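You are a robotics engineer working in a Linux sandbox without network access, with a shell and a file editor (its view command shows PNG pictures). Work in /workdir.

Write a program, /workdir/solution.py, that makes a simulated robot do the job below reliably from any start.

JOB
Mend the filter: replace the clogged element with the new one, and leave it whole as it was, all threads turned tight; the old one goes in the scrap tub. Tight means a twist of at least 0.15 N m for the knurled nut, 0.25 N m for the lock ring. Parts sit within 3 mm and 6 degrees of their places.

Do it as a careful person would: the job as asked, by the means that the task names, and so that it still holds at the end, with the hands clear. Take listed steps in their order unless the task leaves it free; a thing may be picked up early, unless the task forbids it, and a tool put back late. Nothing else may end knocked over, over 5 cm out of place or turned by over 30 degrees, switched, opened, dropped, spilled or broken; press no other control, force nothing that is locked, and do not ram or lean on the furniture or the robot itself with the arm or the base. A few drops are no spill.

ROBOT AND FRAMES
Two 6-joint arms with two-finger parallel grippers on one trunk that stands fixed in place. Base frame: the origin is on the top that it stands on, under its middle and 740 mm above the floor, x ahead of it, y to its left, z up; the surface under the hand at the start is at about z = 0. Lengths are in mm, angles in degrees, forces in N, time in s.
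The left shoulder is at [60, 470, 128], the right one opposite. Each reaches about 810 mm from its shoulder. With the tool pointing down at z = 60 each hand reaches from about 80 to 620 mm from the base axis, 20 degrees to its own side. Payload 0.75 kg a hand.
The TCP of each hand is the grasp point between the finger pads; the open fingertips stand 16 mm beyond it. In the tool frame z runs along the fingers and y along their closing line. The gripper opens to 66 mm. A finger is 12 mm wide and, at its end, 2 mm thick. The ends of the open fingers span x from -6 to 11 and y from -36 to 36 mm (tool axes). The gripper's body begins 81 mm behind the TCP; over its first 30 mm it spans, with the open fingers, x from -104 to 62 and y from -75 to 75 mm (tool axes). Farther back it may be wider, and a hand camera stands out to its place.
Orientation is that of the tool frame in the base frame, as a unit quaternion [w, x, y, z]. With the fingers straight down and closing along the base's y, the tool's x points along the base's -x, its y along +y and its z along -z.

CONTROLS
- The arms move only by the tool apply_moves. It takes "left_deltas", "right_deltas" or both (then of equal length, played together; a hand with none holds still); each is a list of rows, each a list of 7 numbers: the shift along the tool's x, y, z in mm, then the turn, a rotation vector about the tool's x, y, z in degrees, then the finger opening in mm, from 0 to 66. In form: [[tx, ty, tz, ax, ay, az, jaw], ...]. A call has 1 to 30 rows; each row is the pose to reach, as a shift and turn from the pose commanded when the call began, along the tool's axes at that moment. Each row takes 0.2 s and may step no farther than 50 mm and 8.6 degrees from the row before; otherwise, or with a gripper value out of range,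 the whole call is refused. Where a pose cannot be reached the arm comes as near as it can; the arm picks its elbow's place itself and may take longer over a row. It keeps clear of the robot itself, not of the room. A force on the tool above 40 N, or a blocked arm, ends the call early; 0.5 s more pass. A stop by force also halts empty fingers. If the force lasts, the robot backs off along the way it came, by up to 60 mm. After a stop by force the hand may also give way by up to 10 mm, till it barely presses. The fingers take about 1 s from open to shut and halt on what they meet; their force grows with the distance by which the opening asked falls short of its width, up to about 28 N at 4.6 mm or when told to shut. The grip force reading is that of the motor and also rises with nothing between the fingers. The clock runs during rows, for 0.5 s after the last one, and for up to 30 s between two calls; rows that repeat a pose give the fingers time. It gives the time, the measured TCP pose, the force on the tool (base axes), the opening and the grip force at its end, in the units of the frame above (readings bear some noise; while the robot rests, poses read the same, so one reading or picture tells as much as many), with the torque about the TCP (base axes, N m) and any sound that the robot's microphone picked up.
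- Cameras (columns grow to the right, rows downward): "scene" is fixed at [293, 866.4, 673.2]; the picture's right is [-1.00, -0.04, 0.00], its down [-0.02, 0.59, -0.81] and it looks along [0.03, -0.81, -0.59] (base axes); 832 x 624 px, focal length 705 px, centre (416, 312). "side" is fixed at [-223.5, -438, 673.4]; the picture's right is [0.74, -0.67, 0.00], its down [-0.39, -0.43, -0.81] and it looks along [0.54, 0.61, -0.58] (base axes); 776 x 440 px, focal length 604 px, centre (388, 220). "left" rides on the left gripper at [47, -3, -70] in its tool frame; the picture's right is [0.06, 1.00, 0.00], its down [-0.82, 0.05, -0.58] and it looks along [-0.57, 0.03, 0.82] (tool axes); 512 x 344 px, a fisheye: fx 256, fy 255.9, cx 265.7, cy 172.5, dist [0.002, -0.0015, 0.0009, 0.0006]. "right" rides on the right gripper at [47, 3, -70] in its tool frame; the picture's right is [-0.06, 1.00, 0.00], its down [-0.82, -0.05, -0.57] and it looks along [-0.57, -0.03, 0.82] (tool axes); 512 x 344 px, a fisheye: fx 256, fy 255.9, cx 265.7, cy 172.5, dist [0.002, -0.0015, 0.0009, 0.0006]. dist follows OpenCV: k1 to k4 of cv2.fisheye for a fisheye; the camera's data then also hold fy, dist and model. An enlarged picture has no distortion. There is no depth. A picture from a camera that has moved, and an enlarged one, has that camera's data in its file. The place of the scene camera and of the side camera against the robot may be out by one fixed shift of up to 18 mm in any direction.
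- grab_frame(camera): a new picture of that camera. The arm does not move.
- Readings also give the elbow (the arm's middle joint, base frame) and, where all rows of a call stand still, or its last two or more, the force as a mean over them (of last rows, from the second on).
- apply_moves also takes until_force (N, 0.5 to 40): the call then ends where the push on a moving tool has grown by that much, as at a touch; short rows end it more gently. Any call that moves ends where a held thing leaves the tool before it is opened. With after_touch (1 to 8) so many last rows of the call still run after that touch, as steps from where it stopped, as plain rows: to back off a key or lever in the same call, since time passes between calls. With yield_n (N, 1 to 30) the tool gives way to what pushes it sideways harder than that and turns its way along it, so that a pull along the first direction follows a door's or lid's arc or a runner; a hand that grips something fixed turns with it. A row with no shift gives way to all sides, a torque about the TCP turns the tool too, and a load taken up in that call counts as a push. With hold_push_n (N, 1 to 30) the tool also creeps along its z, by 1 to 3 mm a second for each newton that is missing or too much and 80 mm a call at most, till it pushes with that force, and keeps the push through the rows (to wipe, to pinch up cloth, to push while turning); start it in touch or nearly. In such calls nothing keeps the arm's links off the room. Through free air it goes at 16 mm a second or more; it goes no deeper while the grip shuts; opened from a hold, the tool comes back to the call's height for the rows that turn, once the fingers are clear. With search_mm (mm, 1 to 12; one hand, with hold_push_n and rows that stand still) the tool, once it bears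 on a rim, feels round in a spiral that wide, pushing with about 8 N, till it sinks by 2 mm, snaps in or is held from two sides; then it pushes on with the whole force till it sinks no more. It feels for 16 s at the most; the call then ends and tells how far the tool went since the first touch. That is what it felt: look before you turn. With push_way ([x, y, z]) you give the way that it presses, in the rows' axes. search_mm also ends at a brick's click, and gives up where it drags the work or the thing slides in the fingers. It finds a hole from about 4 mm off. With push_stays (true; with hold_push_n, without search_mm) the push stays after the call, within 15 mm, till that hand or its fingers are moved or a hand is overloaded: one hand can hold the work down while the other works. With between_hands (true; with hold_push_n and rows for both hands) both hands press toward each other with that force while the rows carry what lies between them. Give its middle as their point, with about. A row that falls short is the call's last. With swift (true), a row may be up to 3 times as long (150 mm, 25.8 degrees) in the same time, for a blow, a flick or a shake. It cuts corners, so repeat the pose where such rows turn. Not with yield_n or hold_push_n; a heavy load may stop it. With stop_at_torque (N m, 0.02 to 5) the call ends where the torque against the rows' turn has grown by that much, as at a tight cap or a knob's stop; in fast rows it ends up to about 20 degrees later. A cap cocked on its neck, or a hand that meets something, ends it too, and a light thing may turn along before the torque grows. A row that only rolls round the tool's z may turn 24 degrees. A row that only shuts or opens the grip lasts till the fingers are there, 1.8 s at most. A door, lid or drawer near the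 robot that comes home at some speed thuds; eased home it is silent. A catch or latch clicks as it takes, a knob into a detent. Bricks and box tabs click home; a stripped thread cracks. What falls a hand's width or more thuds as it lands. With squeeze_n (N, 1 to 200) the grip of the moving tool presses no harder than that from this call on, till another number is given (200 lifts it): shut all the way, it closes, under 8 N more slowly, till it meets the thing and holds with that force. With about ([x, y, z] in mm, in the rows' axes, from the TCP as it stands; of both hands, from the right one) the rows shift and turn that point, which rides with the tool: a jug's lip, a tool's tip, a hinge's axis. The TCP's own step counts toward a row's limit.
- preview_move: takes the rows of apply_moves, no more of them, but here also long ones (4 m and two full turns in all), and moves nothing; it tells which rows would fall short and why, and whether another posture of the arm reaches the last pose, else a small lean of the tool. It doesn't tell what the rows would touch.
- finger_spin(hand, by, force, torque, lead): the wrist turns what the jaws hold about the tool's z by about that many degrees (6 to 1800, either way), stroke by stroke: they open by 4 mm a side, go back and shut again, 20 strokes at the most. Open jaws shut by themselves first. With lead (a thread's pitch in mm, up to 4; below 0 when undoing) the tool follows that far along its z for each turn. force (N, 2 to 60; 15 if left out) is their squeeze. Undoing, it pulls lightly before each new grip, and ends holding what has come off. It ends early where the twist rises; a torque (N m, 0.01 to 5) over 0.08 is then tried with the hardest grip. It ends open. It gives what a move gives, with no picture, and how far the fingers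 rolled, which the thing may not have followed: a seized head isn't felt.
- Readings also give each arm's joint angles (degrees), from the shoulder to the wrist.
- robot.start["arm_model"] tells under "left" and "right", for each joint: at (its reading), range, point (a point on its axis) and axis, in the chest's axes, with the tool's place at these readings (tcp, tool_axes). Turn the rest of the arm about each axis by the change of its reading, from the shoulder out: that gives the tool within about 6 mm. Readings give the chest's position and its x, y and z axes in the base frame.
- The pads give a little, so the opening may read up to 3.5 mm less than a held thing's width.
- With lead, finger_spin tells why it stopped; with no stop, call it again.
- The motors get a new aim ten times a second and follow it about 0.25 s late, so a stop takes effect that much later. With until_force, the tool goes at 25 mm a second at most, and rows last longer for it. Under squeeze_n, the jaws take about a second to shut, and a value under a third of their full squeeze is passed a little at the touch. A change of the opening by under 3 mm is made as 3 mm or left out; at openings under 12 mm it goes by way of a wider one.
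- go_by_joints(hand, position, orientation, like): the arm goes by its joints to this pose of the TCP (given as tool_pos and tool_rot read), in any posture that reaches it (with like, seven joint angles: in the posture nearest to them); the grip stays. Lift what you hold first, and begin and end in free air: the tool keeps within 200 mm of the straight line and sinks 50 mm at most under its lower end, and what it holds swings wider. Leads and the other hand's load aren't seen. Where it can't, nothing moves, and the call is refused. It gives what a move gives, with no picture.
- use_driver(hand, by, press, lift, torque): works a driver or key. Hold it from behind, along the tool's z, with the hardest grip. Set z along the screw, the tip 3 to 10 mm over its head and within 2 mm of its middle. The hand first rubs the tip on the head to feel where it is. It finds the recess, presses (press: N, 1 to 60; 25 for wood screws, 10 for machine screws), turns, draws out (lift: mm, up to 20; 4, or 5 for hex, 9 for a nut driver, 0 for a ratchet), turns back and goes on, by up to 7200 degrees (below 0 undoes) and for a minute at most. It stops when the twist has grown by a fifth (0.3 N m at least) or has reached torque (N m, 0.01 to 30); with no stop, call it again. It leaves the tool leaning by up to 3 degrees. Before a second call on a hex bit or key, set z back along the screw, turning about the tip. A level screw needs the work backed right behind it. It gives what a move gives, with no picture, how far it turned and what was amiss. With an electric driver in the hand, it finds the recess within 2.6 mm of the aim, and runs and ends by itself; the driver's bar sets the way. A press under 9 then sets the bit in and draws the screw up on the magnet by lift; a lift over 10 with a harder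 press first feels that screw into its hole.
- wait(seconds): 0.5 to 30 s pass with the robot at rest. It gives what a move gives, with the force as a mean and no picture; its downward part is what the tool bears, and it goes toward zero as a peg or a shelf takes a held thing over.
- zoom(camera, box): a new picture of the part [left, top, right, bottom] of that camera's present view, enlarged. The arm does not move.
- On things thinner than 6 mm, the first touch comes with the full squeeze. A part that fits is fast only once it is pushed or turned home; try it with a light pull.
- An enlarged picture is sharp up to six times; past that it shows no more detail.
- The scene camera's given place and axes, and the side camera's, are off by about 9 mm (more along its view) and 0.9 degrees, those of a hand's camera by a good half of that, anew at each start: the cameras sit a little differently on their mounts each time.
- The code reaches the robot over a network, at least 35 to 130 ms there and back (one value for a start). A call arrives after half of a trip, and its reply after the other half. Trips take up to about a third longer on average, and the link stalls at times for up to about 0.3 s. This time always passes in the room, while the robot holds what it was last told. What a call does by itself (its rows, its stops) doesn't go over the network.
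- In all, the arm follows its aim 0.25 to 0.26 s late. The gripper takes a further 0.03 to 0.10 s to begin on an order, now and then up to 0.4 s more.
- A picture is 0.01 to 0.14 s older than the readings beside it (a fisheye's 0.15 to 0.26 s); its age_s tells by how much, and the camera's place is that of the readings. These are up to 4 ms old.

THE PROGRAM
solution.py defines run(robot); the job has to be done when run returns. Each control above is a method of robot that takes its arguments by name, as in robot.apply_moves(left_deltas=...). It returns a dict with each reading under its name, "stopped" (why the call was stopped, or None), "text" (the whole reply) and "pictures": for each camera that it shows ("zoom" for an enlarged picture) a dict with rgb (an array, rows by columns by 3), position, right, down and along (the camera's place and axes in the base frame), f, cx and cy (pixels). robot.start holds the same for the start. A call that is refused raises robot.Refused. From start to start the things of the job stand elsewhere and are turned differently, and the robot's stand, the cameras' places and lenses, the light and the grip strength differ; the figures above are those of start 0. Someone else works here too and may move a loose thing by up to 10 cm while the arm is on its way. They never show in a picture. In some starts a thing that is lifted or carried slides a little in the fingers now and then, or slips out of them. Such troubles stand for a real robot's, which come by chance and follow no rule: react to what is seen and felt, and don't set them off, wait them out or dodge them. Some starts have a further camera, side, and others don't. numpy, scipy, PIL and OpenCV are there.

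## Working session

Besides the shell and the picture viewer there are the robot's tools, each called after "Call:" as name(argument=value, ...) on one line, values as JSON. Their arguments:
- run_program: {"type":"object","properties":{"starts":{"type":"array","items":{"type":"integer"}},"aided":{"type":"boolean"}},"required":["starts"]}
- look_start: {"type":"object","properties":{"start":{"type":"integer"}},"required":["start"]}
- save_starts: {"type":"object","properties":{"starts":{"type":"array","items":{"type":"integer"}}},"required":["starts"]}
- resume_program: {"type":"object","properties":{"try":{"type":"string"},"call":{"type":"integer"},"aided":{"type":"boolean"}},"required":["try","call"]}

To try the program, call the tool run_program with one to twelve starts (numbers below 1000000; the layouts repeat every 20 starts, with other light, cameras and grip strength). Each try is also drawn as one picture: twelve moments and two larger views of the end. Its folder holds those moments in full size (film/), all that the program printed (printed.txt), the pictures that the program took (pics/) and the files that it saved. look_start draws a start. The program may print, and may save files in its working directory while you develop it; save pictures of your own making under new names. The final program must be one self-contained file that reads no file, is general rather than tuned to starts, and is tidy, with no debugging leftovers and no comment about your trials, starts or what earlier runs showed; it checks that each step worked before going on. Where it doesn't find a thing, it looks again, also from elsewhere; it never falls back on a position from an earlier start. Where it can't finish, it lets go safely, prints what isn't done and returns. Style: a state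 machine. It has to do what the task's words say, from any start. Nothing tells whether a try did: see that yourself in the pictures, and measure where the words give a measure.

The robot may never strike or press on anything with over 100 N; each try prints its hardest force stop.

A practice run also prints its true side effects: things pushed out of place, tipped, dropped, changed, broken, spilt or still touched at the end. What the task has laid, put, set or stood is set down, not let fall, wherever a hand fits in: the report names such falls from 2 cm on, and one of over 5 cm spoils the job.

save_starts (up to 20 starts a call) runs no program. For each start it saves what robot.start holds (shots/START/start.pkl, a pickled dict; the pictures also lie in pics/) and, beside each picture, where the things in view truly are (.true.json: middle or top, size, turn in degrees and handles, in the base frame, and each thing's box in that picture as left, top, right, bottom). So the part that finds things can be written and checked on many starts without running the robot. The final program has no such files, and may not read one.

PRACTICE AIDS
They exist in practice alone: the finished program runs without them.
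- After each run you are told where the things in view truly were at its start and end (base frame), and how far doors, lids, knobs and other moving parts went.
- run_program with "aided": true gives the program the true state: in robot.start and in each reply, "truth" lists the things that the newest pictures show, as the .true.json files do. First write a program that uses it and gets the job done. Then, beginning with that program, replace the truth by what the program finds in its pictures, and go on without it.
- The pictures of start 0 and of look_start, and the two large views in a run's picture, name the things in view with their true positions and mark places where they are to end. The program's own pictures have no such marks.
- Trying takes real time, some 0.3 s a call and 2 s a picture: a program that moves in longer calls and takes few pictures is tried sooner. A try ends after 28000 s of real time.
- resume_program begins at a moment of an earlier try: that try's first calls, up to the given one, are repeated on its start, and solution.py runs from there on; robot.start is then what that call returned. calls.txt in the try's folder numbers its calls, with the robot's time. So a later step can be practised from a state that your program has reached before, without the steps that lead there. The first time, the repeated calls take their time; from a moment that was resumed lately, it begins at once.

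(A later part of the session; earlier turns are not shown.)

```bash
cd /workdir; cat src/d_arm.py
```

```text
# ---------------------------------------------------------------- arms

Load = namedtuple('Load', 'part foot tilt')     # a held part, its foot in the tool frame, the tool's tilt that keeps it upright


class Arm:
    """One arm with its camera. Poses are true ones: the readings, corrected by what the camera has measured."""

    SAG = np.array([0, .15, .14, .8, .1, 0])               # degrees a joint gives per N m
    STICK = np.array([.35, .17, .3, .2, .36, .35])         # degrees a joint lags by its friction
    STICK_UNDER_LOAD = np.array([0, .074, .07, 0, 0, 0])   # and more per N m
    BODY = np.array([[x, y, -81, 0] for x in np.linspace(-104, 62, 8) for y in np.linspace(-75, 75, 7)]
                    + [[x, y, -111, 0] for x in (-104, -20, 62) for y in (-75, 0, 75)] + [[52, 0, -72, 20], [0, 0, -145, 55]])

    def __init__(self, robot, side, bench):
        self.robot, self.side, self.bench = robot, side, bench
        self.chain = Chain(robot.start['arm_model'][side], robot.start['chest position'])
        self.offset, self.bias = np.zeros(6), np.zeros(6)
        self.take(robot.start)
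        self.lens = Camera(robot.start['pictures'][side])
        self.given_mount = self.mount = Pose(self.R.T @ (self.lens.p - self.p), self.R.T @ self.lens.R)
        self.jaw, self.load = OPEN, None
        self.accept()

    # -- readings

    def take(self, reply):
        def reading(name):
            return reply[f'{self.side}_{name}']

        rough = np.array(reading('joint angles'))[self.chain.live]
        fine = self.chain.joints(np.array(reading('tool_pos')), from_quat(reading('tool_rot')), rough)
        self.q = rough if fine is None else fine
        self.gap, self.moment = reading('finger_gap'), np.array(reading('moment'))
        return reply

    def pose(self, q):
        return self.chain.pose(q + self.offset)

    @property
    def p(self):
        return self.pose(self.q).p

    @property
    def R(self):
        return self.pose(self.q).R

    @property
    def goal(self):
        return self.pose(self.aim)

    @property
    def foot(self):
        """Where the foot of the held part is."""
        return self.p + self.R @ self.load.foot

    def bearing(self, p):
        """The heading from the shoulder to a point."""
        return heading(p - self.chain.shoulder)

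    def command(self, q):
        """The pose to ask for, so that the joints come to read q."""
        return self.chain.pose(q - self.SAG * self.chain.weight(q) + self.bias)

    def accept(self):
        """Takes the present posture as the aim, after a call that has ended somewhere of its own."""
        self.aim, self.asked, self.exact = self.q, self.command(self.q), False

    def resync(self):
        """In free air, makes the robot's commanded pose known again."""
        if not self.exact:
            like = np.zeros(7)
            like[self.chain.live] = self.aim
            self.asked = p, R = self.command(self.aim)
            self.take(self.robot.go_by_joints(hand=self.side, position=p.tolist(), orientation=to_quat(R), like=like.tolist()))
            self.exact = True

    # -- planning

    def posture(self, p, R, near=None, margin=4):
        """Joint readings for a true pose, or None if it is out of reach or the wrist is nearly straight there."""
        if near is None:
            reach = self.bearing(p) - self.bearing(self.chain.tcp)
            near = np.array([self.chain.home[0] + wrap(reach) * self.chain.axes[0][2], 15, 55, 0, 90, 0])
            near[5] = turn_of(R @ self.chain.pose(near).R.T) @ self.chain.frames(near)[3][5]
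        q = self.chain.joints(p, R, near + self.offset)
        if q is None:
            return None
        q = wrap(q - self.offset)
        low, high = self.chain.range.T
        return q if ((q > low + margin) & (q < high - margin)).all() and min(q[2], q[4]) > 3 * margin + 6 else None

    def along_poses(self, q, poses):
        """The postures that lead on from q through the poses, or None."""
        postures = []
        for p, R in poses:
            q = self.posture(p, R, q, margin=1)
            if q is None:
                return None
            postures.append(q)
        return postures

    def line(self, q, end, step=25.):
        """The postures along a straight line from q to end, about step mm apart, or None."""
        p0, p1 = self.pose(q).p, self.pose(end).p
        count = int(max(np.linalg.norm(p1 - p0) / step, np.abs(end - q).max() / 6)) + 1
        shares = np.arange(1, count + 1) / count
        if step > 10 and count > 2:
            shares = np.arange(1, count + 3) / (count + 2)
            shares -= 0.1 * np.sin(2 * np.pi * shares)
        postures = self.along_poses(q, [(p0 + (p1 - p0) * s, self.pose(q + (end - q) * s).R) for s in shares])
        return postures if postures and np.abs(postures[-1] - end).max() < 1 else None

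    def balls(self, q, gap, load=None):
        """The fingers, the hand, the forearm and the load as balls: x, y, z and radius."""
        p, R, origins, _ = self.chain.frames(q + self.offset)
        tool = [[3 + s * (6 + 0.1 * back), r * (gap / 2 + 3 + 0.4 * back), 16 - back, 0]
                for back in (0, 12, 25, 40, 58, 78) for s, r in product((1, -1), repeat=2)]
        if load:
            corners = load.part.corners(Pose(load.foot, facing(0, load.tilt).T))
            tool += np.c_[corners, np.zeros(len(corners))].tolist()
        balls = np.vstack([tool, self.BODY])
        balls[:, :3] = p + balls[:, :3] @ R.T
        return np.vstack([balls, [[*(origins[4] + (origins[2] - origins[4]) * s), 42] for s in (0, 0.15, 0.3, 0.45)]])

    def route(self, end):
        """Postures that lead to the posture end in a few straight lines, clear of all things."""
        columns, start = self.bench.columns(), self.aim
        gap = self.gap if self.load else max(self.gap, self.jaw)

        def room(q):
            balls = self.balls(q, gap, self.load)
            return min(clearance(balls, columns), (balls[:, 2] - balls[:, 3]).min())

        ends = [(self.pose(q), room(q)) for q in (start, end)]
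        nodes = [start, end]
        for (p, R), _ in ends:
            inward = -90 * along(self.bearing(p))
            stops = [at(p + shift, z) for z in (110, 200, 280) if z > p[2] + 10 for shift in (0, inward)]
            nodes += [q for q in (self.posture(stop, R) for stop in stops) if q is not None]
        points = [self.pose(q).p for q in nodes]

        def is_clear(q):
            needed = min(20, *(own + 0.2 * np.linalg.norm(self.pose(q).p - pose.p) for pose, own in ends))
            return room(q) > needed - 4

        queue, reached = [(0., 0., 0, 0)], {}
        while queue and 1 not in reached:
            _, length, node, parent = heapq.heappop(queue)
            if node in reached:
                continue
            stretch = self.line(nodes[parent], nodes[node]) if node else []
            if stretch is not None and all(map(is_clear, stretch)):
                reached[node] = reached.get(parent, []) + stretch
                for other, point in enumerate(points):
                    total = length + np.linalg.norm(point - points[node]) + 40
                    heapq.heappush(queue, (total + np.linalg.norm(points[1] - point), total, other, node))
        return reached.get(1)

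    # -- motion

    def friction(self):
        return self.STICK + self.STICK_UNDER_LOAD * np.abs(self.chain.weight(self.aim))

    def apply(self, rows, **options):
        return self.take(self.robot.apply_moves(**{f'{self.side}_deltas': rows}, **options))['stopped']

    def play(self, postures, **options):
        """Runs through the postures, one row each or more."""
        poses = [self.asked]
        for q in postures:
            (p0, R0), (p, R) = poses[-1], self.command(q)
            spin = turn_of(R0.T @ R)
            count = int(max(np.linalg.norm(p - p0) / 48, np.linalg.norm(spin) / 8.4)) + 1
            poses += [Pose(p0 + (p - p0) * k / count, R0 @ turn(spin * k / count)) for k in range(1, count + 1)]
        for first in range(1, len(poses), 30):
            (p0, R0), part = self.asked, poses[first:first + 30]
            rows = [[*map(float, R0.T @ (p - p0)), *map(float, turn_of(R0.T @ R)), float(self.jaw)] for p, R in part]
            stopped = self.apply(rows, **options)
            self.asked = part[-1]
            (p, R), (p1, R1) = self.asked, self.command(self.q)
            if stopped or np.linalg.norm(p - p1) > 40 or np.linalg.norm(turn_of(R.T @ R1)) > 9:
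                self.accept()
                raise Setback(stopped or f'the {self.side} arm fell short')

    def follow(self, postures, **options):
        """Moves through the postures; each joint is led by as much as its friction holds it back."""
        if postures is None:
            raise Setback(f'the {self.side} arm finds no way')
        led, lead, friction = [], np.zeros(6), self.friction()
        for before, q in zip([self.aim] + postures, postures):
            lead = np.clip(lead + (q - before) / 0.1, -1, 1)
            led.append(q + lead * friction)
        self.aim = postures[-1]
        self.play(led + [led[-1], self.aim], **options)

    def move(self, p, R=None, step=25., **options):
        """Moves in a straight line, by about step mm a row."""
        end = self.posture(p, self.goal.R, self.aim, margin=1) if R is None else self.posture(p, R)
        self.follow(None if end is None else self.line(self.aim, end, step), **options)

    def travel(self, p, R):
        """Moves to a pose by a way that is clear of all things."""
        end = self.posture(p, R)
        self.follow(None if end is None else self.route(end))

    def carry(self, foot, step=25.):
        """Moves the foot of the held part in a straight line to a point."""
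        self.move(foot - self.goal.R @ self.load.foot, step=step)

    def roll(self, angle, step=23., **options):
        """Rolls the wrist; with the fingers down, an angle above 0 turns anticlockwise as seen from above."""
        count = int(abs(angle) / step) + 1
        rows = [[0., 0., 0., 0., 0., float(-angle * min(k / count, 1)), float(self.jaw)] for k in range(1, count + 2)]
        stopped = self.apply(rows, **options)
        if stopped:
            self.accept()
            raise Setback(stopped)
        self.asked = Pose(self.asked.p, self.asked.R @ turn([0, 0, -angle]))
        self.aim = self.aim - np.eye(6)[5] * angle * np.sign(self.chain.axes[5] @ self.chain.tool[:, 2])

    def settle(self, across=0.6, height=1.0, point=np.zeros(3)):
        """In free air, nudges the joints through their friction till a point of the tool is at its goal."""
        for _ in range(10):
            (p, R, origins, axes), (goal_p, goal_R) = self.chain.frames(self.q + self.offset), self.goal
            miss, error = goal_p + goal_R @ point - p - R @ point, self.aim - self.q
            if flat(miss) < across and abs(miss[2]) < height and np.abs(error[3:]).max() < 0.6:
                break
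            J = np.radians(np.cross(axes, p + R @ point - origins)).T
            error[3:] *= np.abs(error[3:]) > 0.4
            error[:3] = np.linalg.solve(J[:, :3].T @ J[:, :3] + np.eye(3), J[:, :3].T @ (miss - J[:, 3:] @ error[3:]))
            error = np.clip(error * (np.abs(error) > 0.04), -1.5, 1.5)
            self.bias = np.clip(self.bias + 0.25 * error, -1, 1)
            self.play([self.aim + np.sign(error) * 1.2 * self.friction() + error, self.aim])

    def set_jaw(self, gap, **options):
        """Opens or shuts the fingers and waits till they rest."""
        self.jaw = min(gap, OPEN)
        for _ in range(4):
            before = self.gap
            self.play([self.aim] * 3, **options)
            if abs(self.gap - before) < 0.3 or abs(self.gap - self.jaw) < 0.5:
                break

    # -- camera

    def camera_pose(self, q):
        p, R = self.pose(q)
        return Pose(p + R @ self.mount.p, R @ self.mount.R)

    def look(self, points=None):
        """An enlarged picture of the points, or the whole view."""
        self.take(self.robot.wait(seconds=0.5))
        self.lens.p, self.lens.R = self.camera_pose(self.q)
        if points is None:
            view = View(self.robot.grab_frame(camera=self.side)['pictures'][self.side])
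        else:
            pixels = self.lens.project(points)
            low = np.clip(pixels.min(0) - 10, 0, self.lens.size - 60)
            high = np.clip(pixels.max(0) + 10, low + 60, self.lens.size)
            view = View(self.robot.zoom(camera=self.side, box=[*map(float, low), *map(float, high)])['pictures']['zoom'])
        view.p, view.R = self.camera_pose(self.q)
        return view


class Calibration:
    """Finds the errors of an arm's joint readings and of its camera's mount from sightings of the filter and of the fingers."""

    def __init__(self, arm, landmark, doubt):
        self.arm, self.landmark = arm, landmark
        self.spread = np.array([3, 1.5, 1.5, 4, 2, 4, 3, 3, 6, .7, .7, .7, doubt, doubt, doubt / 6])
        self.errors, self.sightings = np.zeros(15), []

    def filter_pose(self, errors=None):
        x = self.errors if errors is None else errors
        return Pose(at(self.landmark.p[:2] + x[12:14], 0), turn([0, 0, heading(self.landmark.R[:, 0]) + x[14]]))

    def mount(self, errors):
        return Pose(self.arm.given_mount.p + errors[6:9], turn(errors[9:12]) @ self.arm.given_mount.R)

    def residual(self, errors):
        rows, mount = [], self.mount(errors)
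        for q, seen, height, weight, of_fingers in self.sightings:
            p, R = self.arm.chain.pose(q + errors[:6])
            origin, axes = (p, R) if of_fingers else self.filter_pose(errors)
            rows.append(weight @ np.r_[p + R @ (mount.p + mount.R @ seen.p) - origin - height * axes[:, 2],
                                       turn_of(R @ mount.R @ seen.R @ axes.T)])
        return np.concatenate(rows)

    def note(self, fit, of_fingers=False):
        """Adds a sighting from the present posture and corrects the arm."""
        arm, view = self.arm, fit.view
        slack = [.15] * 3 + [1] * 3 if of_fingers else [.5] * 3 + [.12] * 3
        weight = np.linalg.inv(np.linalg.cholesky(2 * np.linalg.inv(fit.information) + np.diag(slack) ** 2))
        height = np.linalg.norm(fit.pivot)
        seen = Pose(view.R.T @ (fit.p + height * fit.R[:, 2] - view.p), view.R.T @ fit.R)
        self.sightings.append((arm.q, seen, height, weight, of_fingers))
        self.errors = solve(self.residual, self.errors, self.spread, soft=3 if len(self.sightings) > 3 else None)[0]
        arm.offset, arm.mount = self.errors[:6], self.mount(self.errors)

    def sight_fingers(self):
        arm = self.arm
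        view = arm.look(arm.p + np.array([[14, 44, 0], [14, -44, 0], [8, 0, 27], [-8, 42, -8], [-8, -42, -8]]) @ arm.R.T)
        fit = Fit(view, lambda eye: finger_outline(arm.gap), Pose(arm.p, arm.R), [4, 4, 7, .3, .3, .3], 9)
        if fit.count < 35:
            raise Setback(f'the {arm.side} camera does not show its fingers')
        self.note(fit, of_fingers=True)

    def sight_filter(self, pose, sure=False, outline=FILTER.outline):
        """Sights the filter near a pose, and tells whether it was there."""
        view = self.arm.look(FILTER.corners(pose, 8 if sure else 18))
        fit = Fit(view, outline, pose, [3, 3, 3, .6, .6, .6] if sure else FILTER.sigma, 6 if sure else 14, pivot=150)
        if fit.count > 40 and fit.share > 0.4:
            self.note(fit)
            return True
        return False
```

```bash
cd /workdir; cat src/e_hands.py src/f_job.py dev/hooks.py dev/s1.py dev/off.py dev/mk.sh
```

```text
# ---------------------------------------------------------------- handling

def grip_point(part, foot, R):
    """Where the TCP is when the tool, turned by R, grips an upright part."""
    return foot + (part.hold + 3.5 * flat(R[:, 2])) * UP - R @ PAD


def standoff(part):
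    """How far back along its fingers the hand stands to look at a part."""
    return part.height - part.hold + 38


class Hands:
    """Finding, gripping, carrying and setting down."""

    STATIONS = ((-40, 290), (15, 270), (-68, 380), (-35, 380))      # bearings and distances from the left shoulder

    def __init__(self, robot):
        self.robot, self.bench = robot, Bench()
        self.left, self.right = self.arms = [Arm(robot, side, self.bench) for side in ('left', 'right')]

    # -- looking

    @staticmethod
    def station(arm, bearing, distance, z=280., roll=0.):
        """A pose over the table, given for the left arm and mirrored for the right."""
        bearing *= 1 if arm.side == 'left' else -1
        return Pose(at(arm.chain.shoulder + distance * along(bearing), z), facing(bearing, 0, roll))

    def rest_pose(self, arm):
        return self.station(arm, -15, 240, 310)

    def use(self, arm):
        """Gets the other arm out of the way of this one."""
        for other in self.arms:
            if other is not arm and np.linalg.norm(other.goal.p - self.rest_pose(other).p) > 30:
                other.travel(*self.rest_pose(other))
        return arm

    def review(self, arm):
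        """Takes a wide picture, follows the things that have been moved, and tells whether there were any."""
        view, moved = arm.look(), False
        for thing, pose in list(self.bench.places.items()):
            if thing.missing(view, pose) and not self.bench.hides(view.p, pose.p, thing):
                moved = True
                del self.bench.places[thing]
                self.spot(view, thing)
        self.bench.record(view)
        return moved

    def spot(self, view, thing):
        fit = self.bench.locate(view, thing)
        if fit:
            self.bench.places[thing] = Pose(fit.p, fit.R)
        return fit is not None

    def seek(self, thing, last=None):
        """Looks for a thing from more and more places, beginning with those near its last one."""
        stops = [(arm, self.station(arm, *station)) for arm in self.arms for station in self.STATIONS if not arm.load]
        if last is not None:
            stops.sort(key=lambda stop: flat(stop[1].p - last))
        for (arm, (p, R)), roll in product(stops, (0, 115, -115)):
            self.use(arm).travel(p, turn([0, 0, roll]) @ R)
            if self.spot(arm.look(), thing):
                return
        raise Setback(f'the {thing.name} is not to be found')

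    def place_of(self, thing):
        if thing not in self.bench.places:
            self.seek(thing)
        return self.bench.places[thing]

    def confirm(self, arm, thing):
        """Measures a thing's place from close by, and tells whether it is about where it was thought to be."""
        before = self.bench.places[thing]
        fit = self.bench.locate(arm.look(thing.corners(before, 18)), thing, before, 25)
        if fit:
            self.bench.places[thing] = Pose(fit.p, fit.R)
            return flat(fit.p - before.p) < 8
        del self.bench.places[thing]
        if not self.spot(arm.look(), thing):
            self.seek(thing, before.p)
        return False

    def check_grip(self, arm):
        """Measures how the held part lies in the fingers, and tells whether it has slid."""
        part, foot, tilt = arm.load
        lie = facing(0, tilt).T
        view = arm.look(part.corners(Pose(arm.foot, arm.R @ lie), 10))

        def fitted(lean):
            return Fit(view, part.free_outline, Pose(arm.foot, arm.R @ lie), [8, .5, 8, .5, lean, .01], 9, arm.R, part.hold)

        fit = fitted(10)
        if part.height < part.width and abs(fit.x[4]) < 4:
            fit = fitted(0.1)
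        if arm.gap < part.width - 7 or fit.share < 0.4:
            raise Setback(f'the {part.name} is not in the hand')
        axis = arm.R.T @ fit.R[:, 2]
        arm.load = Load(part, arm.R.T @ (fit.p - arm.p), float(np.degrees(np.arctan2(-axis[0], -axis[2]))))
        return np.linalg.norm(arm.load.foot - foot) > 2 or abs(arm.load.tilt - tilt) > 1.5

    # -- planning

    def plan_grip(self, arm, part, foot, tilt):
        """The best tool orientation of this tilt for a part at a place, and its merit: mostly the room round the hand."""
        columns, best = self.bench.columns(but=part), (-np.inf, None)
        for swing in (0, 15, -15, 30, -30, 50, -50, 70, -70, 90, -90, 120, -120):
            if best[0] >= 20 - 0.05 * abs(swing):
                break
            R = facing(arm.bearing(foot) + swing, tilt)
            p = grip_point(part, foot, R)
            postures = [arm.posture(p + shift, R) for shift in (0, -standoff(part) * R[:, 2], 30 * UP)]
            if all(q is not None for q in postures):
                room = min(20, *(clearance(arm.balls(q, part.width + 16), columns) for q in postures))
                best = max(best, (room - 0.05 * abs(swing), R), key=lambda entry: entry[0])
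        return best

    def plan_carry(self, arm, part, feet):
        """The best tilt for gripping a part at all of some places, and its merit."""
        best = (-np.inf, None)
        for tilt in part.tilts:
            if best[0] < 20 - 0.15 * tilt:
                merit = min(self.plan_grip(arm, part, foot, tilt)[0] for foot in feet) - 0.15 * tilt
                best = max(best, (merit, tilt), key=lambda entry: entry[0])
        return best

    def free_spots(self, part, wish, usable):
        """Spots that leave room round a part, the best first: those near the wished one."""
        spots, columns = self.bench.cells.reshape(-1, 3), self.bench.columns(but=part)
        spots = spots[usable(spots)]
        wanted = np.where(columns[:, 3] > 80, 125, 110 if part.height > 80 else 55)
        lack = (wanted + columns[:, 2] - flat(spots[:, None, :2] - columns[:, :2])).max(1)
        return spots[np.argsort(8 * np.maximum(lack, 0) + flat(spots - wish))]

    def parking_spot(self, part):
        """Small parts stand between the filter and the left shoulder, tall ones well to the side."""
        shoulder, centre = self.left.chain.shoulder, self.bench.filter.p
        wish = shoulder + 260 * along(15) if part.height > 80 else centre + 190 * unit(at(shoulder - centre, 0))
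        return self.free_spots(part, wish, lambda spots: np.abs(flat(spots - shoulder) - 320) < 100)[0]

    # -- moving things

    def grip(self, arm, part, foot, tilt):
        """Shuts the fingers on a part that stands between them."""
        arm.set_jaw(0, squeeze_n=part.squeeze)
        if not -5 < arm.gap - part.width < 2:
            raise Setback(f'the fingers have missed the {part.name}')
        arm.load = Load(part, arm.R.T @ (foot - arm.p), tilt)

    def release(self, arm):
        """Lets the arm relax where it is, and opens the fingers."""
        part, arm.load, arm.aim = arm.load.part, None, arm.q
        arm.play([arm.aim])
        arm.set_jaw(part.width + 16)

    def pick(self, arm, part, tilt):
        """Lifts a part off the table. Tells False, with nothing done, if it turns out to stand elsewhere."""
        R = self.plan_grip(arm, part, self.bench.places[part].p, tilt)[1]
        self.use(arm).set_jaw(part.width + 16)
        arm.travel(grip_point(part, self.bench.places[part].p, R) - standoff(part) * R[:, 2], R)
        if not self.confirm(arm, part):
            return False
        foot = self.bench.places[part].p
        arm.move(grip_point(part, foot, R) - 10 * R[:, 2], step=8)
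        arm.settle(1, 2)
        arm.move(grip_point(part, foot, R), step=2.5)
        arm.settle(1, 1)
        self.grip(arm, part, foot, tilt)
        del self.bench.places[part]
        arm.carry(foot + 25 * UP, step=6)
        self.check_grip(arm)
        return True

    def fetch(self, part):
        """Has the left hand take up a part from the table."""
        for _ in range(6):
            merit, tilt = self.plan_carry(self.left, part, [self.place_of(part).p])
            if merit < -8:
                self.hand_over(part)
            elif self.pick(self.left, part, tilt):
                return
        raise Setback(f'the {part.name} could not be taken up')

    def hold_over(self, arm, spot, height):
        """Brings the held part upright to a height over a spot on the table."""
        part, foot, tilt = arm.load
        R = self.plan_grip(arm, part, spot, tilt)[1]
        if R is None:
            raise Setback(f'the {arm.side} arm cannot set the {part.name} down there')
        self.use(arm).travel(spot + height * UP - R @ foot, R)

    def set_down(self, arm, spot):
        """Lowers the held part onto a spot right under it, lets go and draws back."""
        part = arm.load.part
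        if self.check_grip(arm):
            R = facing(heading(-arm.goal.R[:, 0]), arm.load.tilt)
            arm.move(at(spot, arm.foot[2]) - R @ arm.load.foot, R, step=8)
        arm.carry(spot + 4 * UP, step=6)
        arm.carry(spot - 4 * UP, step=2)
        if arm.foot[2] > spot[2] + 4:
            arm.carry(spot - 9 * UP, step=2)
        if arm.foot[2] > spot[2] + 5:
            raise Setback(f'the {part.name} does not come down on the table')
        self.bench.places[part] = Pose(at(arm.foot, spot[2]), UPRIGHT)
        self.release(arm)
        arm.move(arm.p - standoff(part) * arm.R[:, 2], step=8)

    def park(self, arm, choose):
        """Stands the held part on the spot that choose gives."""
        part = arm.load.part
        for _ in range(3):
            spot = choose(part)
            self.hold_over(arm, spot, 25)
            if not self.review(arm):
                break
        self.set_down(arm, spot)
        self.confirm(arm, part)

    def handover_spot(self, part, giver, tilt):
        """A spot where one arm can stand a part for the other, and its merit."""
        taker = self.arms[giver is self.left]
        shoulders = [arm.chain.shoulder for arm in self.arms]
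        spots = self.free_spots(part, np.mean(shoulders, 0) + [150, 0, 0], lambda s: np.all([flat(s - p) < 600 for p in shoulders], 0))
        merits = [min(self.plan_grip(giver, part, spot, tilt)[0], self.plan_carry(taker, part, [spot])[0]) for spot in spots[:24:3]]
        return spots[:24:3][np.argmax(np.minimum(merits, 12))]

    def hand_over(self, part):
        """Has the right hand bring a part into the left one's reach."""
        merit, tilt = self.plan_carry(self.right, part, [self.bench.places[part].p])
        if merit < -8:
            raise Setback(f'no hand has room to grip the {part.name}')
        if self.pick(self.right, part, tilt):
            self.park(self.right, lambda held: self.handover_spot(held, self.right, tilt))


# ---------------------------------------------------------------- the job

class Job(Hands):
    """The state machine. Each state does one step, checks it, and returns the name of the next."""

    def __init__(self, robot):
        super().__init__(robot)
        self.stud_seen = []

    @property
    def centre(self):
        return self.bench.filter.p

    @property
    def yaw(self):
        """The left arm's heading at the filter."""
        return self.left.bearing(self.centre)

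    @property
    def stud(self):
        """The stud's place, as measured on the parts that came off it."""
        return at(np.mean(self.stud_seen + [self.centre], axis=0), 0)

    @property
    def top(self):
        """The height of the filter as it stands."""
        return 176 if BOWL in self.bench.stack else 152

    # -- survey

    def find_filter(self):
        """A rough pose of the filter, from the fixed cameras or from the left hand's."""
        def pictures():
            yield self.robot.start['pictures'].values()
            for station, roll in product(self.STATIONS, (0, 115, -115)):
                self.left.move(*self.station(self.left, *station, 310, roll))
                yield [self.robot.grab_frame(camera=camera)['pictures'][camera] for camera in ('left', 'scene')]

        for batch in pictures():
            fits = [fit for fit in (self.bench.locate(View(picture), FILTER) for picture in batch) if fit and fit.count > 90]
            if fits:
                best = max(fits, key=lambda fit: fit.count)
                return Pose(at(np.median([fit.p for fit in fits], axis=0), 0), turn([0, 0, heading(best.R[:, 0])]))
        raise Setback('the filter is not to be found')

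    def calibrate(self, arm, calibration, poses, stations):
        """Sights the filter from the poses and the fingers from a station. Returns the wide pictures taken on the way."""
        views = []
        for pose in poses:
            arm.move(*pose(calibration.filter_pose().p))
            views.append((arm.look(), arm.q))
            fit = self.bench.locate(views[-1][0], FILTER, calibration.filter_pose(), 90)
            if fit:
                calibration.sight_filter(Pose(fit.p, fit.R))
        if len(calibration.sightings) < 2:
            raise Setback(f'the {arm.side} camera does not show the filter')
        for station, roll in zip(np.repeat(stations, 3, axis=0), (-115, 0, 115, 115, 0, -115)):
            arm.move(*self.station(arm, *station, roll=roll))
            views.append((arm.look(), arm.q))
        arm.move(*self.station(arm, *stations[-1]))
        calibration.sight_fingers()
        return views

    def survey(self):
        left, right = self.arms
        for arm in self.arms:
            arm.resync()
        right.move(*self.rest_pose(right))

        def above(back, z, tilt, roll=0):
            return lambda p: Pose(at(p - back * along(left.bearing(p)), z), facing(left.bearing(p), tilt, roll))

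        def aslant(roll):
            p = self.station(right, -right.bearing(self.centre), 380).p
            slope = np.degrees(np.arctan2(flat(self.centre - p), p[2] - 60))
            return lambda _: Pose(p, facing(right.bearing(p), slope, roll) @ turn([0, 12, 0]))

        calibration = Calibration(left, self.find_filter(), 30)
        views = {left: self.calibrate(left, calibration, [above(40, 280, 8), above(0, 245, 4, 110), above(0, 245, 4, -110)], self.STATIONS[1::-1])}
        for pose, outline in ((above(110, 230, 0), FILTER.outline), (above(75, 100, 45), FILTER.plate), (above(110, 230, 0), None),
                              (above(0, 230, 0), FILTER.outline)):
            left.move(*pose(calibration.filter_pose().p))
            if outline and not calibration.sight_filter(calibration.filter_pose(), True, outline):
                raise Setback('the filter is not where the first sightings put it')
        self.bench.filter = calibration.filter_pose()
        left.move(*self.rest_pose(left))
        views[right] = self.calibrate(right, Calibration(right, self.bench.filter, 3), map(aslant, (0, 60, -60)), self.STATIONS[2:])
        right.move(*self.rest_pose(right))

        for arm in self.arms:
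            for view, q in views[arm]:
                view.p, view.R = arm.camera_pose(q)
        views = [view for arm in self.arms for view, _ in views[arm]]
        for thing in (TUB, NEW):
            fits = [fit for fit in (self.bench.locate(view, thing) for view in views) if fit]
            if fits:
                best = max(fits, key=lambda fit: fit.share / np.linalg.norm(fit.p - fit.view.p) ** 0.5)
                self.bench.places[thing] = Pose(best.p, best.R)
        for view in views:
            self.bench.record(view)
        return 'take_off'

# ======== development hooks
import pickle, time, sys, traceback, warnings
warnings.filterwarnings('ignore')
np.set_printoptions(precision=2, suppress=True, linewidth=220)
LOG = []; FILE = open('log.txt', 'w'); NOW = [0.]; TRUTH = {}; KEEP = [True]
def say(*a): print(f'{NOW[0]:5.0f}', *a, file=FILE, flush=True)
THINGS = [FILTER, TUB, GUARD, BOWL, NUT, BAFFLE, SEAL, OLD, NEW]
TNAME = {'bowl': 'clear filter bowl'}
class Proxy:
    def __init__(s, robot, start=None, n=0):
        s._r, s.start, s.n, s.Refused = robot, start or robot.start, n, robot.Refused
    def __getattr__(s, name):
        def f(*a, **k):
            s.n += 1; r = getattr(s._r, name)(*a, **k); s.last = r if 'left_tool_pos' in r else s.__dict__.get('last')
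            NOW[0] = r.get('time') or NOW[0]
            for t in r.get('truth') or []:
                if 'centre' in t: TRUTH[t['name']] = dict(t, time=NOW[0])
            if name not in ('zoom', 'grab_frame'):
                odd = [l for l in r['text'].split('\n') if not l.startswith(('left_', 'right_', 'time', 'chest', 'left joints allow', 'right joints allow'))]
                if odd: say('   NOTE', s.n, ' | '.join(odd)[:400])
            return r
        return f
def tr(name):
    t = TRUTH.get(TNAME.get(name, name))
    return '' if t is None else f"[truth {t['centre'][:2]} z{t['foot_top_z'][0]} yaw {t['yaw']} tilt {t['tilt']} age {NOW[0] - t['time']:.0f}]"
def tshow(job, *names, cam='left'):
    job.robot.grab_frame(camera=cam); say('    ', *[n + tr(n) for n in names])
def show(a, tag=''):
    r = a.robot.last; p, R = a.goal
    say(f"  {tag:12s} p={a.p} dp={a.p-p} dR={turn_of(a.R@R.T)} q6={a.q[5]:.1f} F={np.array(r[a.side+'_ft_force'])} M={a.moment} gap={a.gap}", f'foot={a.foot}' if a.load else '')
def hook(cls, name, before=None, after=None):
    f = getattr(cls, name)
    def g(self, *a, **k):
        if before: before(self, *a, **k)
        r = f(self, *a, **k)
        if after: after(self, r, *a, **k)
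        return r
    setattr(cls, name, g)
def keep(arm, view, *a, **k):
    view.id = len(LOG)
    LOG.append(dict(tag=f'{len(LOG)} {NOW[0]:.0f}s {sys._getframe(2).f_code.co_name}', png=cv2.imencode('.png', view.image.astype(np.uint8))[1], f=view.f, centre=view.centre, p=view.p, R=view.R, fisheye=view.fisheye, tp=arm.p, tR=arm.R, gap=arm.gap, load=arm.load and (arm.load.part.name, arm.load.foot, arm.load.tilt)))
hook(Arm, 'look', after=keep)
def save(): pickle.dump(LOG, open('views.pkl', 'wb'))
def fs(f): return 'None' if f is None else f"v{getattr(f.view, 'id', '-')} p={f.p} n={f.count} share={f.share:.2f} miss={np.median(f.misses):.2f} x={f.x}"
hook(Calibration, 'note', after=lambda s, r, f, **k: say('  note', s.arm.side, fs(f)) or (k and say('  errors', s.errors)))
hook(Bench, 'locate', after=lambda s, r, v, t, *a: t is FILTER or r is None and not a or say('  locate', t.name, fs(r), tr(t.name)))
hook(Hands, 'check_grip', after=lambda s, r, a: say('  grip', a.load.part.name, f'v{len(LOG) - 1}', 'slid' if r else '', a.load.foot, f'tilt {a.load.tilt:.1f} gap {a.gap} foot', a.foot, tr(a.load.part.name)))
hook(Hands, 'release', before=lambda s, a: show(a, 'release'))
hook(Hands, 'grip', after=lambda s, r, a, *x: show(a, 'gripped'))
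hook(Hands, 'seek', before=lambda s, t, *a: say('  SEEK', t.name))
hook(Hands, 'review', after=lambda s, r, a: r and say('  REVIEW moved', {t.name: p.p for t, p in s.bench.places.items()}))
hook(Hands, 'plan_carry', after=lambda s, r, a, p, f: say('  plan', a.side, p.name, np.array(f).ravel(), f'{r[0]:.1f}', r[1]))
def settled(s, r, *a, **k):
    if NOW[0] - s.t0 > 6: say('   slow settle', f'{NOW[0] - s.t0:.0f}s', s.p - s.goal.p, 'bias', s.bias)
hook(Arm, 'settle', before=lambda s, *a, **k: setattr(s, 't0', NOW[0]), after=settled)
def pack(o):
    if any(o is t for t in THINGS): return ('@thing', THINGS.index(o))
    if isinstance(o, (Pose, Load)): return ('@' + type(o).__name__, [pack(x) for x in o])
    if isinstance(o, Counter): return ('@Counter', dict(o))
    if isinstance(o, dict): return ('@dict', [(pack(k), pack(v)) for k, v in o.items()])
    if isinstance(o, list): return [pack(x) for x in o]
    return o
def unpack(o):
    if isinstance(o, list): return [unpack(x) for x in o]
    if isinstance(o, tuple) and o and isinstance(o[0], str) and o[0][0] == '@':
        k, v = o
        return THINGS[v] if k == '@thing' else Counter(v) if k == '@Counter' else {unpack(a): unpack(b) for a, b in v} if k == '@dict' else globals()[k[1:]](*unpack(v))
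    return o
def state_of(o, skip): return pack({k: v for k, v in o.__dict__.items() if k not in skip})
def checkpoint(job, name):
    start = {k: v for k, v in job.robot.start.items()}
    start['pictures'] = {k: v for k, v in start['pictures'].items() if k in ('left', 'right')}
    if not hasattr(job, '_saved'): pickle.dump(start, open('start.pkl', 'wb')); job._saved = 1
    job.left.take(job.robot.wait(seconds=0.5))
    pickle.dump(dict(n=job.robot.n, state=name, job=state_of(job, ('robot', 'bench', 'left', 'right', 'arms', '_saved')), bench=state_of(job.bench, ('cells', 'spots')),
                     arms=[state_of(a, ('robot', 'bench', 'chain', 'lens')) for a in job.arms]), open(f'cp{job.robot.n}.pkl', 'wb'))
    say('CHECKPOINT', name, 'call', job.robot.n, [p.name for p in job.bench.stack][-1:])
def restore(robot, run, n):
    d = pickle.load(open(f'/workdir/runs/{run}/cp{n}.pkl', 'rb')); now = robot.start
    job = Job(Proxy(robot, pickle.load(open(f'/workdir/runs/{run}/start.pkl', 'rb')), n)); job.robot.last = now
    job.__dict__.update(unpack(d['job'])); job.bench.__dict__.update(unpack(d['bench']))
    for a, s in zip(job.arms, d['arms']):
        a.__dict__.update(unpack(s)); q = a.q; a.take(now); say('restore', a.side, a.q - q)
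        if np.abs(a.q - q).max() > 0.8: a.accept(); a.resync()
    return job, d['state']
def map_png(job):
    b = job.bench; im = np.full((900, 1400, 3), 255, np.uint8); P = lambda x, y: (int(800 - y), int(800 - x))
    for x, y, r, h in b.columns(): cv2.circle(im, P(x, y), int(r), (int(230 - h * .8),) * 3, -1)
    for x, y, r, h in b.known_columns(): cv2.circle(im, P(x, y), int(r), (0, 0, 255), 2)
    cv2.imwrite('map.png', im)
def run(robot):
    job = Job(Proxy(robot))
    try:
        job.survey()
        say('filter', job.centre, tr('lock ring'))
        for t, p in job.bench.places.items(): say('RESULT', t.name, p.p, round(heading(p.R[:, 0])), tr(t.name))
        map_png(job); checkpoint(job, 'take_off')
        for a in job.arms:
            job.plan_carry(a, NEW, [job.bench.places[NEW].p]); job.plan_carry(a, OLD, [job.bench.places[TUB].p + 4 * UP])
    except Exception: say(traceback.format_exc())
    finally: save()
import pickle,glob,sys
import os
for f in sorted(glob.glob('/workdir/src/*.py')): exec(open(f).read())
np.set_printoptions(precision=2, suppress=True, linewidth=200)
def mkview(e):
    v=View(dict(rgb=e['rgb'],f=e['f'],cx=e['centre'][0]+.5,cy=e['centre'][1]+.5,position=e['p'],right=e['R'][:,0],down=e['R'][:,1],along=e['R'][:,2],model='fisheye' if e['fisheye'] else None))
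    return v
def load(run):
    L=pickle.load(open(glob.glob(f'/workdir/runs/{run}*/views.pkl' if '_' not in run else f'/workdir/runs/{run}/views.pkl')[0],'rb'))
    for e in L:
        if 'png' in e: e['rgb']=cv2.imdecode(e.pop('png'),1)
    return L
def label(e): return cv2.putText(e['rgb'][...,::-1].copy(),e['tag'],(5,20),0,.7,(255,255,255),2)
def overlay(v,outline,p,R,k=2,reach=4):
    im=cv2.resize(v.image.astype(np.uint8)[...,::-1],None,fx=k,fy=k,interpolation=cv2.INTER_CUBIC).copy()
    for e in outline(R.T@(v.p-p)):
        for xy in v.project(p+e.points@R.T): cv2.circle(im,tuple(np.clip((xy+.5)*k,-1e4,1e4).astype(int).tolist()),1,(255,0,255),-1)
    f=Fit(v,outline,Pose(p,R),[1e-3]*6,0); _,pix,_=f.measure(outline,reach)
    for xy in pix: cv2.circle(im,tuple(((xy+.5)*k).astype(int).tolist()),1,(0,255,255),-1)
    return im
def tile(ims,cols,w=None,out='/tmp/m.png'):
    w=w or ims[0].shape[1]; ims=[cv2.resize(i,(w,int(i.shape[0]*w/i.shape[1])),interpolation=cv2.INTER_AREA) for i in ims]; h=max(i.shape[0] for i in ims)
    W=np.zeros((h*((len(ims)+cols-1)//cols),w*min(cols,len(ims)),3),np.uint8)
    for k,i in enumerate(ims): W[k//cols*h:k//cols*h+i.shape[0],k%cols*w:k%cols*w+w]=i
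    cv2.imwrite(out,W)
#!/bin/bash
cd /workdir; cat src/*.py dev/hooks.py dev/$1.py > solution.py; python3 -m py_compile solution.py
```

```bash
cd /workdir; for s in 0 1 2 3 5 7 8 12 13 15; do echo == $s; grep -v '  note\|locate' runs/020_start$s/log.txt | cut -c1-260; done
```

```text
== 0
   81   errors [ 0.58 -0.22  0.33  0.18  0.9   1.56  6.97 -1.14  1.31 -0.31  0.48 -0.12 -1.89  5.44  1.23]
   84 Traceback (most recent call last):
  File "solution.py", line 1310, in run
    job.survey()
    ~~~~~~~~~~^^
  File "solution.py", line 1196, in survey
    left.move(*pose(calibration.filter_pose().p))
    ~~~~~~~~~^^^^^^^^^^^^^^^^^^^^^^^^^^^^^^^^^^^^
  File "solution.py", line 760, in move
    self.follow(None if end is None else self.line(self.aim, end, step), **options)
    ~~~~~~~~~~~^^^^^^^^^^^^^^^^^^^^^^^^^^^^^^^^^^^^^^^^^^^^^^^^^^^^^^^^^^^^^^^^^^^^
  File "solution.py", line 749, in follow
    raise Setback(f'the {self.side} arm finds no way')
<run_path>.Setback: the left arm finds no way

== 1
   75   errors [ -0.61  -0.26   0.12   0.6    1.99  -1.39  -5.76   0.41   3.58  -0.02  -0.1    0.02 -21.69  13.95  -0.07]
   78 Traceback (most recent call last):
  File "solution.py", line 1310, in run
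    job.survey()
    ~~~~~~~~~~^^
  File "solution.py", line 1196, in survey
    left.move(*pose(calibration.filter_pose().p))
    ~~~~~~~~~^^^^^^^^^^^^^^^^^^^^^^^^^^^^^^^^^^^^
  File "solution.py", line 760, in move
    self.follow(None if end is None else self.line(self.aim, end, step), **options)
    ~~~~~~~~~~~^^^^^^^^^^^^^^^^^^^^^^^^^^^^^^^^^^^^^^^^^^^^^^^^^^^^^^^^^^^^^^^^^^^^
  File "solution.py", line 749, in follow
    raise Setback(f'the {self.side} arm finds no way')
<run_path>.Setback: the left arm finds no way

== 2
   78   errors [ 0.62  0.01  0.12 -0.62 -2.2  -4.23  0.81 -2.57  0.28 -0.09  0.21  0.09 13.07 -6.37 -0.13]
   82 Traceback (most recent call last):
  File "solution.py", line 1310, in run
    job.survey()
    ~~~~~~~~~~^^
  File "solution.py", line 1196, in survey
    left.move(*pose(calibration.filter_pose().p))
    ~~~~~~~~~^^^^^^^^^^^^^^^^^^^^^^^^^^^^^^^^^^^^
  File "solution.py", line 760, in move
    self.follow(None if end is None else self.line(self.aim, end, step), **options)
    ~~~~~~~~~~~^^^^^^^^^^^^^^^^^^^^^^^^^^^^^^^^^^^^^^^^^^^^^^^^^^^^^^^^^^^^^^^^^^^^
  File "solution.py", line 749, in follow
    raise Setback(f'the {self.side} arm finds no way')
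<run_path>.Setback: the left arm finds no way

== 3
   77   errors [ 0.37  0.57 -0.23 -6.41  1.21  2.64  0.06 -3.01  1.43  0.18 -0.49 -0.01 -2.38 -1.23  1.56]
   81 Traceback (most recent call last):
  File "solution.py", line 1310, in run
    job.survey()
    ~~~~~~~~~~^^
  File "solution.py", line 1196, in survey
    left.move(*pose(calibration.filter_pose().p))
    ~~~~~~~~~^^^^^^^^^^^^^^^^^^^^^^^^^^^^^^^^^^^^
  File "solution.py", line 760, in move
    self.follow(None if end is None else self.line(self.aim, end, step), **options)
    ~~~~~~~~~~~^^^^^^^^^^^^^^^^^^^^^^^^^^^^^^^^^^^^^^^^^^^^^^^^^^^^^^^^^^^^^^^^^^^^
  File "solution.py", line 749, in follow
    raise Setback(f'the {self.side} arm finds no way')
<run_path>.Setback: the left arm finds no way

== 5
   75   errors [-0.76 -0.15  0.01  1.93 -2.13 -2.    1.64 -1.   -1.96 -0.15 -0.01  0.09  0.55  0.33 -2.22]
   79 Traceback (most recent call last):
  File "solution.py", line 1310, in run
    job.survey()
    ~~~~~~~~~~^^
  File "solution.py", line 1196, in survey
    left.move(*pose(calibration.filter_pose().p))
    ~~~~~~~~~^^^^^^^^^^^^^^^^^^^^^^^^^^^^^^^^^^^^
  File "solution.py", line 760, in move
    self.follow(None if end is None else self.line(self.aim, end, step), **options)
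    ~~~~~~~~~~~^^^^^^^^^^^^^^^^^^^^^^^^^^^^^^^^^^^^^^^^^^^^^^^^^^^^^^^^^^^^^^^^^^^^
  File "solution.py", line 749, in follow
    raise Setback(f'the {self.side} arm finds no way')
<run_path>.Setback: the left arm finds no way

== 7
   78   errors [ 0.44 -0.32  0.16  0.41 -1.95 -2.13  1.53  1.39 -2.32  0.17  0.44 -0.01 -2.01  8.96  0.63]
   82 Traceback (most recent call last):
  File "solution.py", line 1310, in run
    job.survey()
    ~~~~~~~~~~^^
  File "solution.py", line 1196, in survey
    left.move(*pose(calibration.filter_pose().p))
    ~~~~~~~~~^^^^^^^^^^^^^^^^^^^^^^^^^^^^^^^^^^^^
  File "solution.py", line 760, in move
    self.follow(None if end is None else self.line(self.aim, end, step), **options)
    ~~~~~~~~~~~^^^^^^^^^^^^^^^^^^^^^^^^^^^^^^^^^^^^^^^^^^^^^^^^^^^^^^^^^^^^^^^^^^^^
  File "solution.py", line 749, in follow
    raise Setback(f'the {self.side} arm finds no way')
<run_path>.Setback: the left arm finds no way

== 8
   30 Traceback (most recent call last):
  File "solution.py", line 1310, in run
    job.survey()
    ~~~~~~~~~~^^
  File "solution.py", line 1193, in survey
    views = {left: self.calibrate(left, calibration, [above(40, 280, 8), above(0, 245, 4, 110), above(0, 245, 4, -110)], self.STATIONS[1::-1])}
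                   ~~~~~~~~~~~~~~^^^^^^^^^^^^^^^^^^^^^^^^^^^^^^^^^^^^^^^^^^^^^^^^^^^^^^^^^^^^^^^^^^^^^^^^^^^^^^^^^^^^^^^^^^^^^^^^^^^^^^^^^^^^^
  File "solution.py", line 1170, in calibrate
    raise Setback(f'the {arm.side} camera does not show the filter')
<run_path>.Setback: the left camera does not show the filter

== 12
   79   errors [ 0.61  0.1  -0.15 -0.93  1.14  1.63 -8.01 -6.17  9.73  0.12  0.1   0.1   5.14  3.17  0.48]
   83 Traceback (most recent call last):
  File "solution.py", line 1310, in run
    job.survey()
    ~~~~~~~~~~^^
  File "solution.py", line 1196, in survey
    left.move(*pose(calibration.filter_pose().p))
    ~~~~~~~~~^^^^^^^^^^^^^^^^^^^^^^^^^^^^^^^^^^^^
  File "solution.py", line 760, in move
    self.follow(None if end is None else self.line(self.aim, end, step), **options)
    ~~~~~~~~~~~^^^^^^^^^^^^^^^^^^^^^^^^^^^^^^^^^^^^^^^^^^^^^^^^^^^^^^^^^^^^^^^^^^^^
  File "solution.py", line 749, in follow
    raise Setback(f'the {self.side} arm finds no way')
<run_path>.Setback: the left arm finds no way

== 13
   79   errors [ 0.59  0.19 -0.08  0.41 -0.75  2.43  1.44 -1.76 -4.25 -0.44  0.31 -0.07  3.7  -5.08  1.59]
   83 Traceback (most recent call last):
  File "solution.py", line 1310, in run
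    job.survey()
    ~~~~~~~~~~^^
  File "solution.py", line 1196, in survey
    left.move(*pose(calibration.filter_pose().p))
    ~~~~~~~~~^^^^^^^^^^^^^^^^^^^^^^^^^^^^^^^^^^^^
  File "solution.py", line 760, in move
    self.follow(None if end is None else self.line(self.aim, end, step), **options)
    ~~~~~~~~~~~^^^^^^^^^^^^^^^^^^^^^^^^^^^^^^^^^^^^^^^^^^^^^^^^^^^^^^^^^^^^^^^^^^^^
  File "solution.py", line 749, in follow
    raise Setback(f'the {self.side} arm finds no way')
<run_path>.Setback: the left arm finds no way

== 15
   77   errors [ 1.88  0.29 -0.25 -3.88 -1.6   3.03 -1.15  0.25 -5.78  0.12 -0.27  0.03 36.33  0.61 -0.48]
   80 Traceback (most recent call last):
  File "solution.py", line 1310, in run
    job.survey()
    ~~~~~~~~~~^^
  File "solution.py", line 1196, in survey
    left.move(*pose(calibration.filter_pose().p))
    ~~~~~~~~~^^^^^^^^^^^^^^^^^^^^^^^^^^^^^^^^^^^^
  File "solution.py", line 760, in move
    self.follow(None if end is None else self.line(self.aim, end, step), **options)
    ~~~~~~~~~~~^^^^^^^^^^^^^^^^^^^^^^^^^^^^^^^^^^^^^^^^^^^^^^^^^^^^^^^^^^^^^^^^^^^^
  File "solution.py", line 749, in follow
    raise Setback(f'the {self.side} arm finds no way')
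<run_path>.Setback: the left arm finds no way
```

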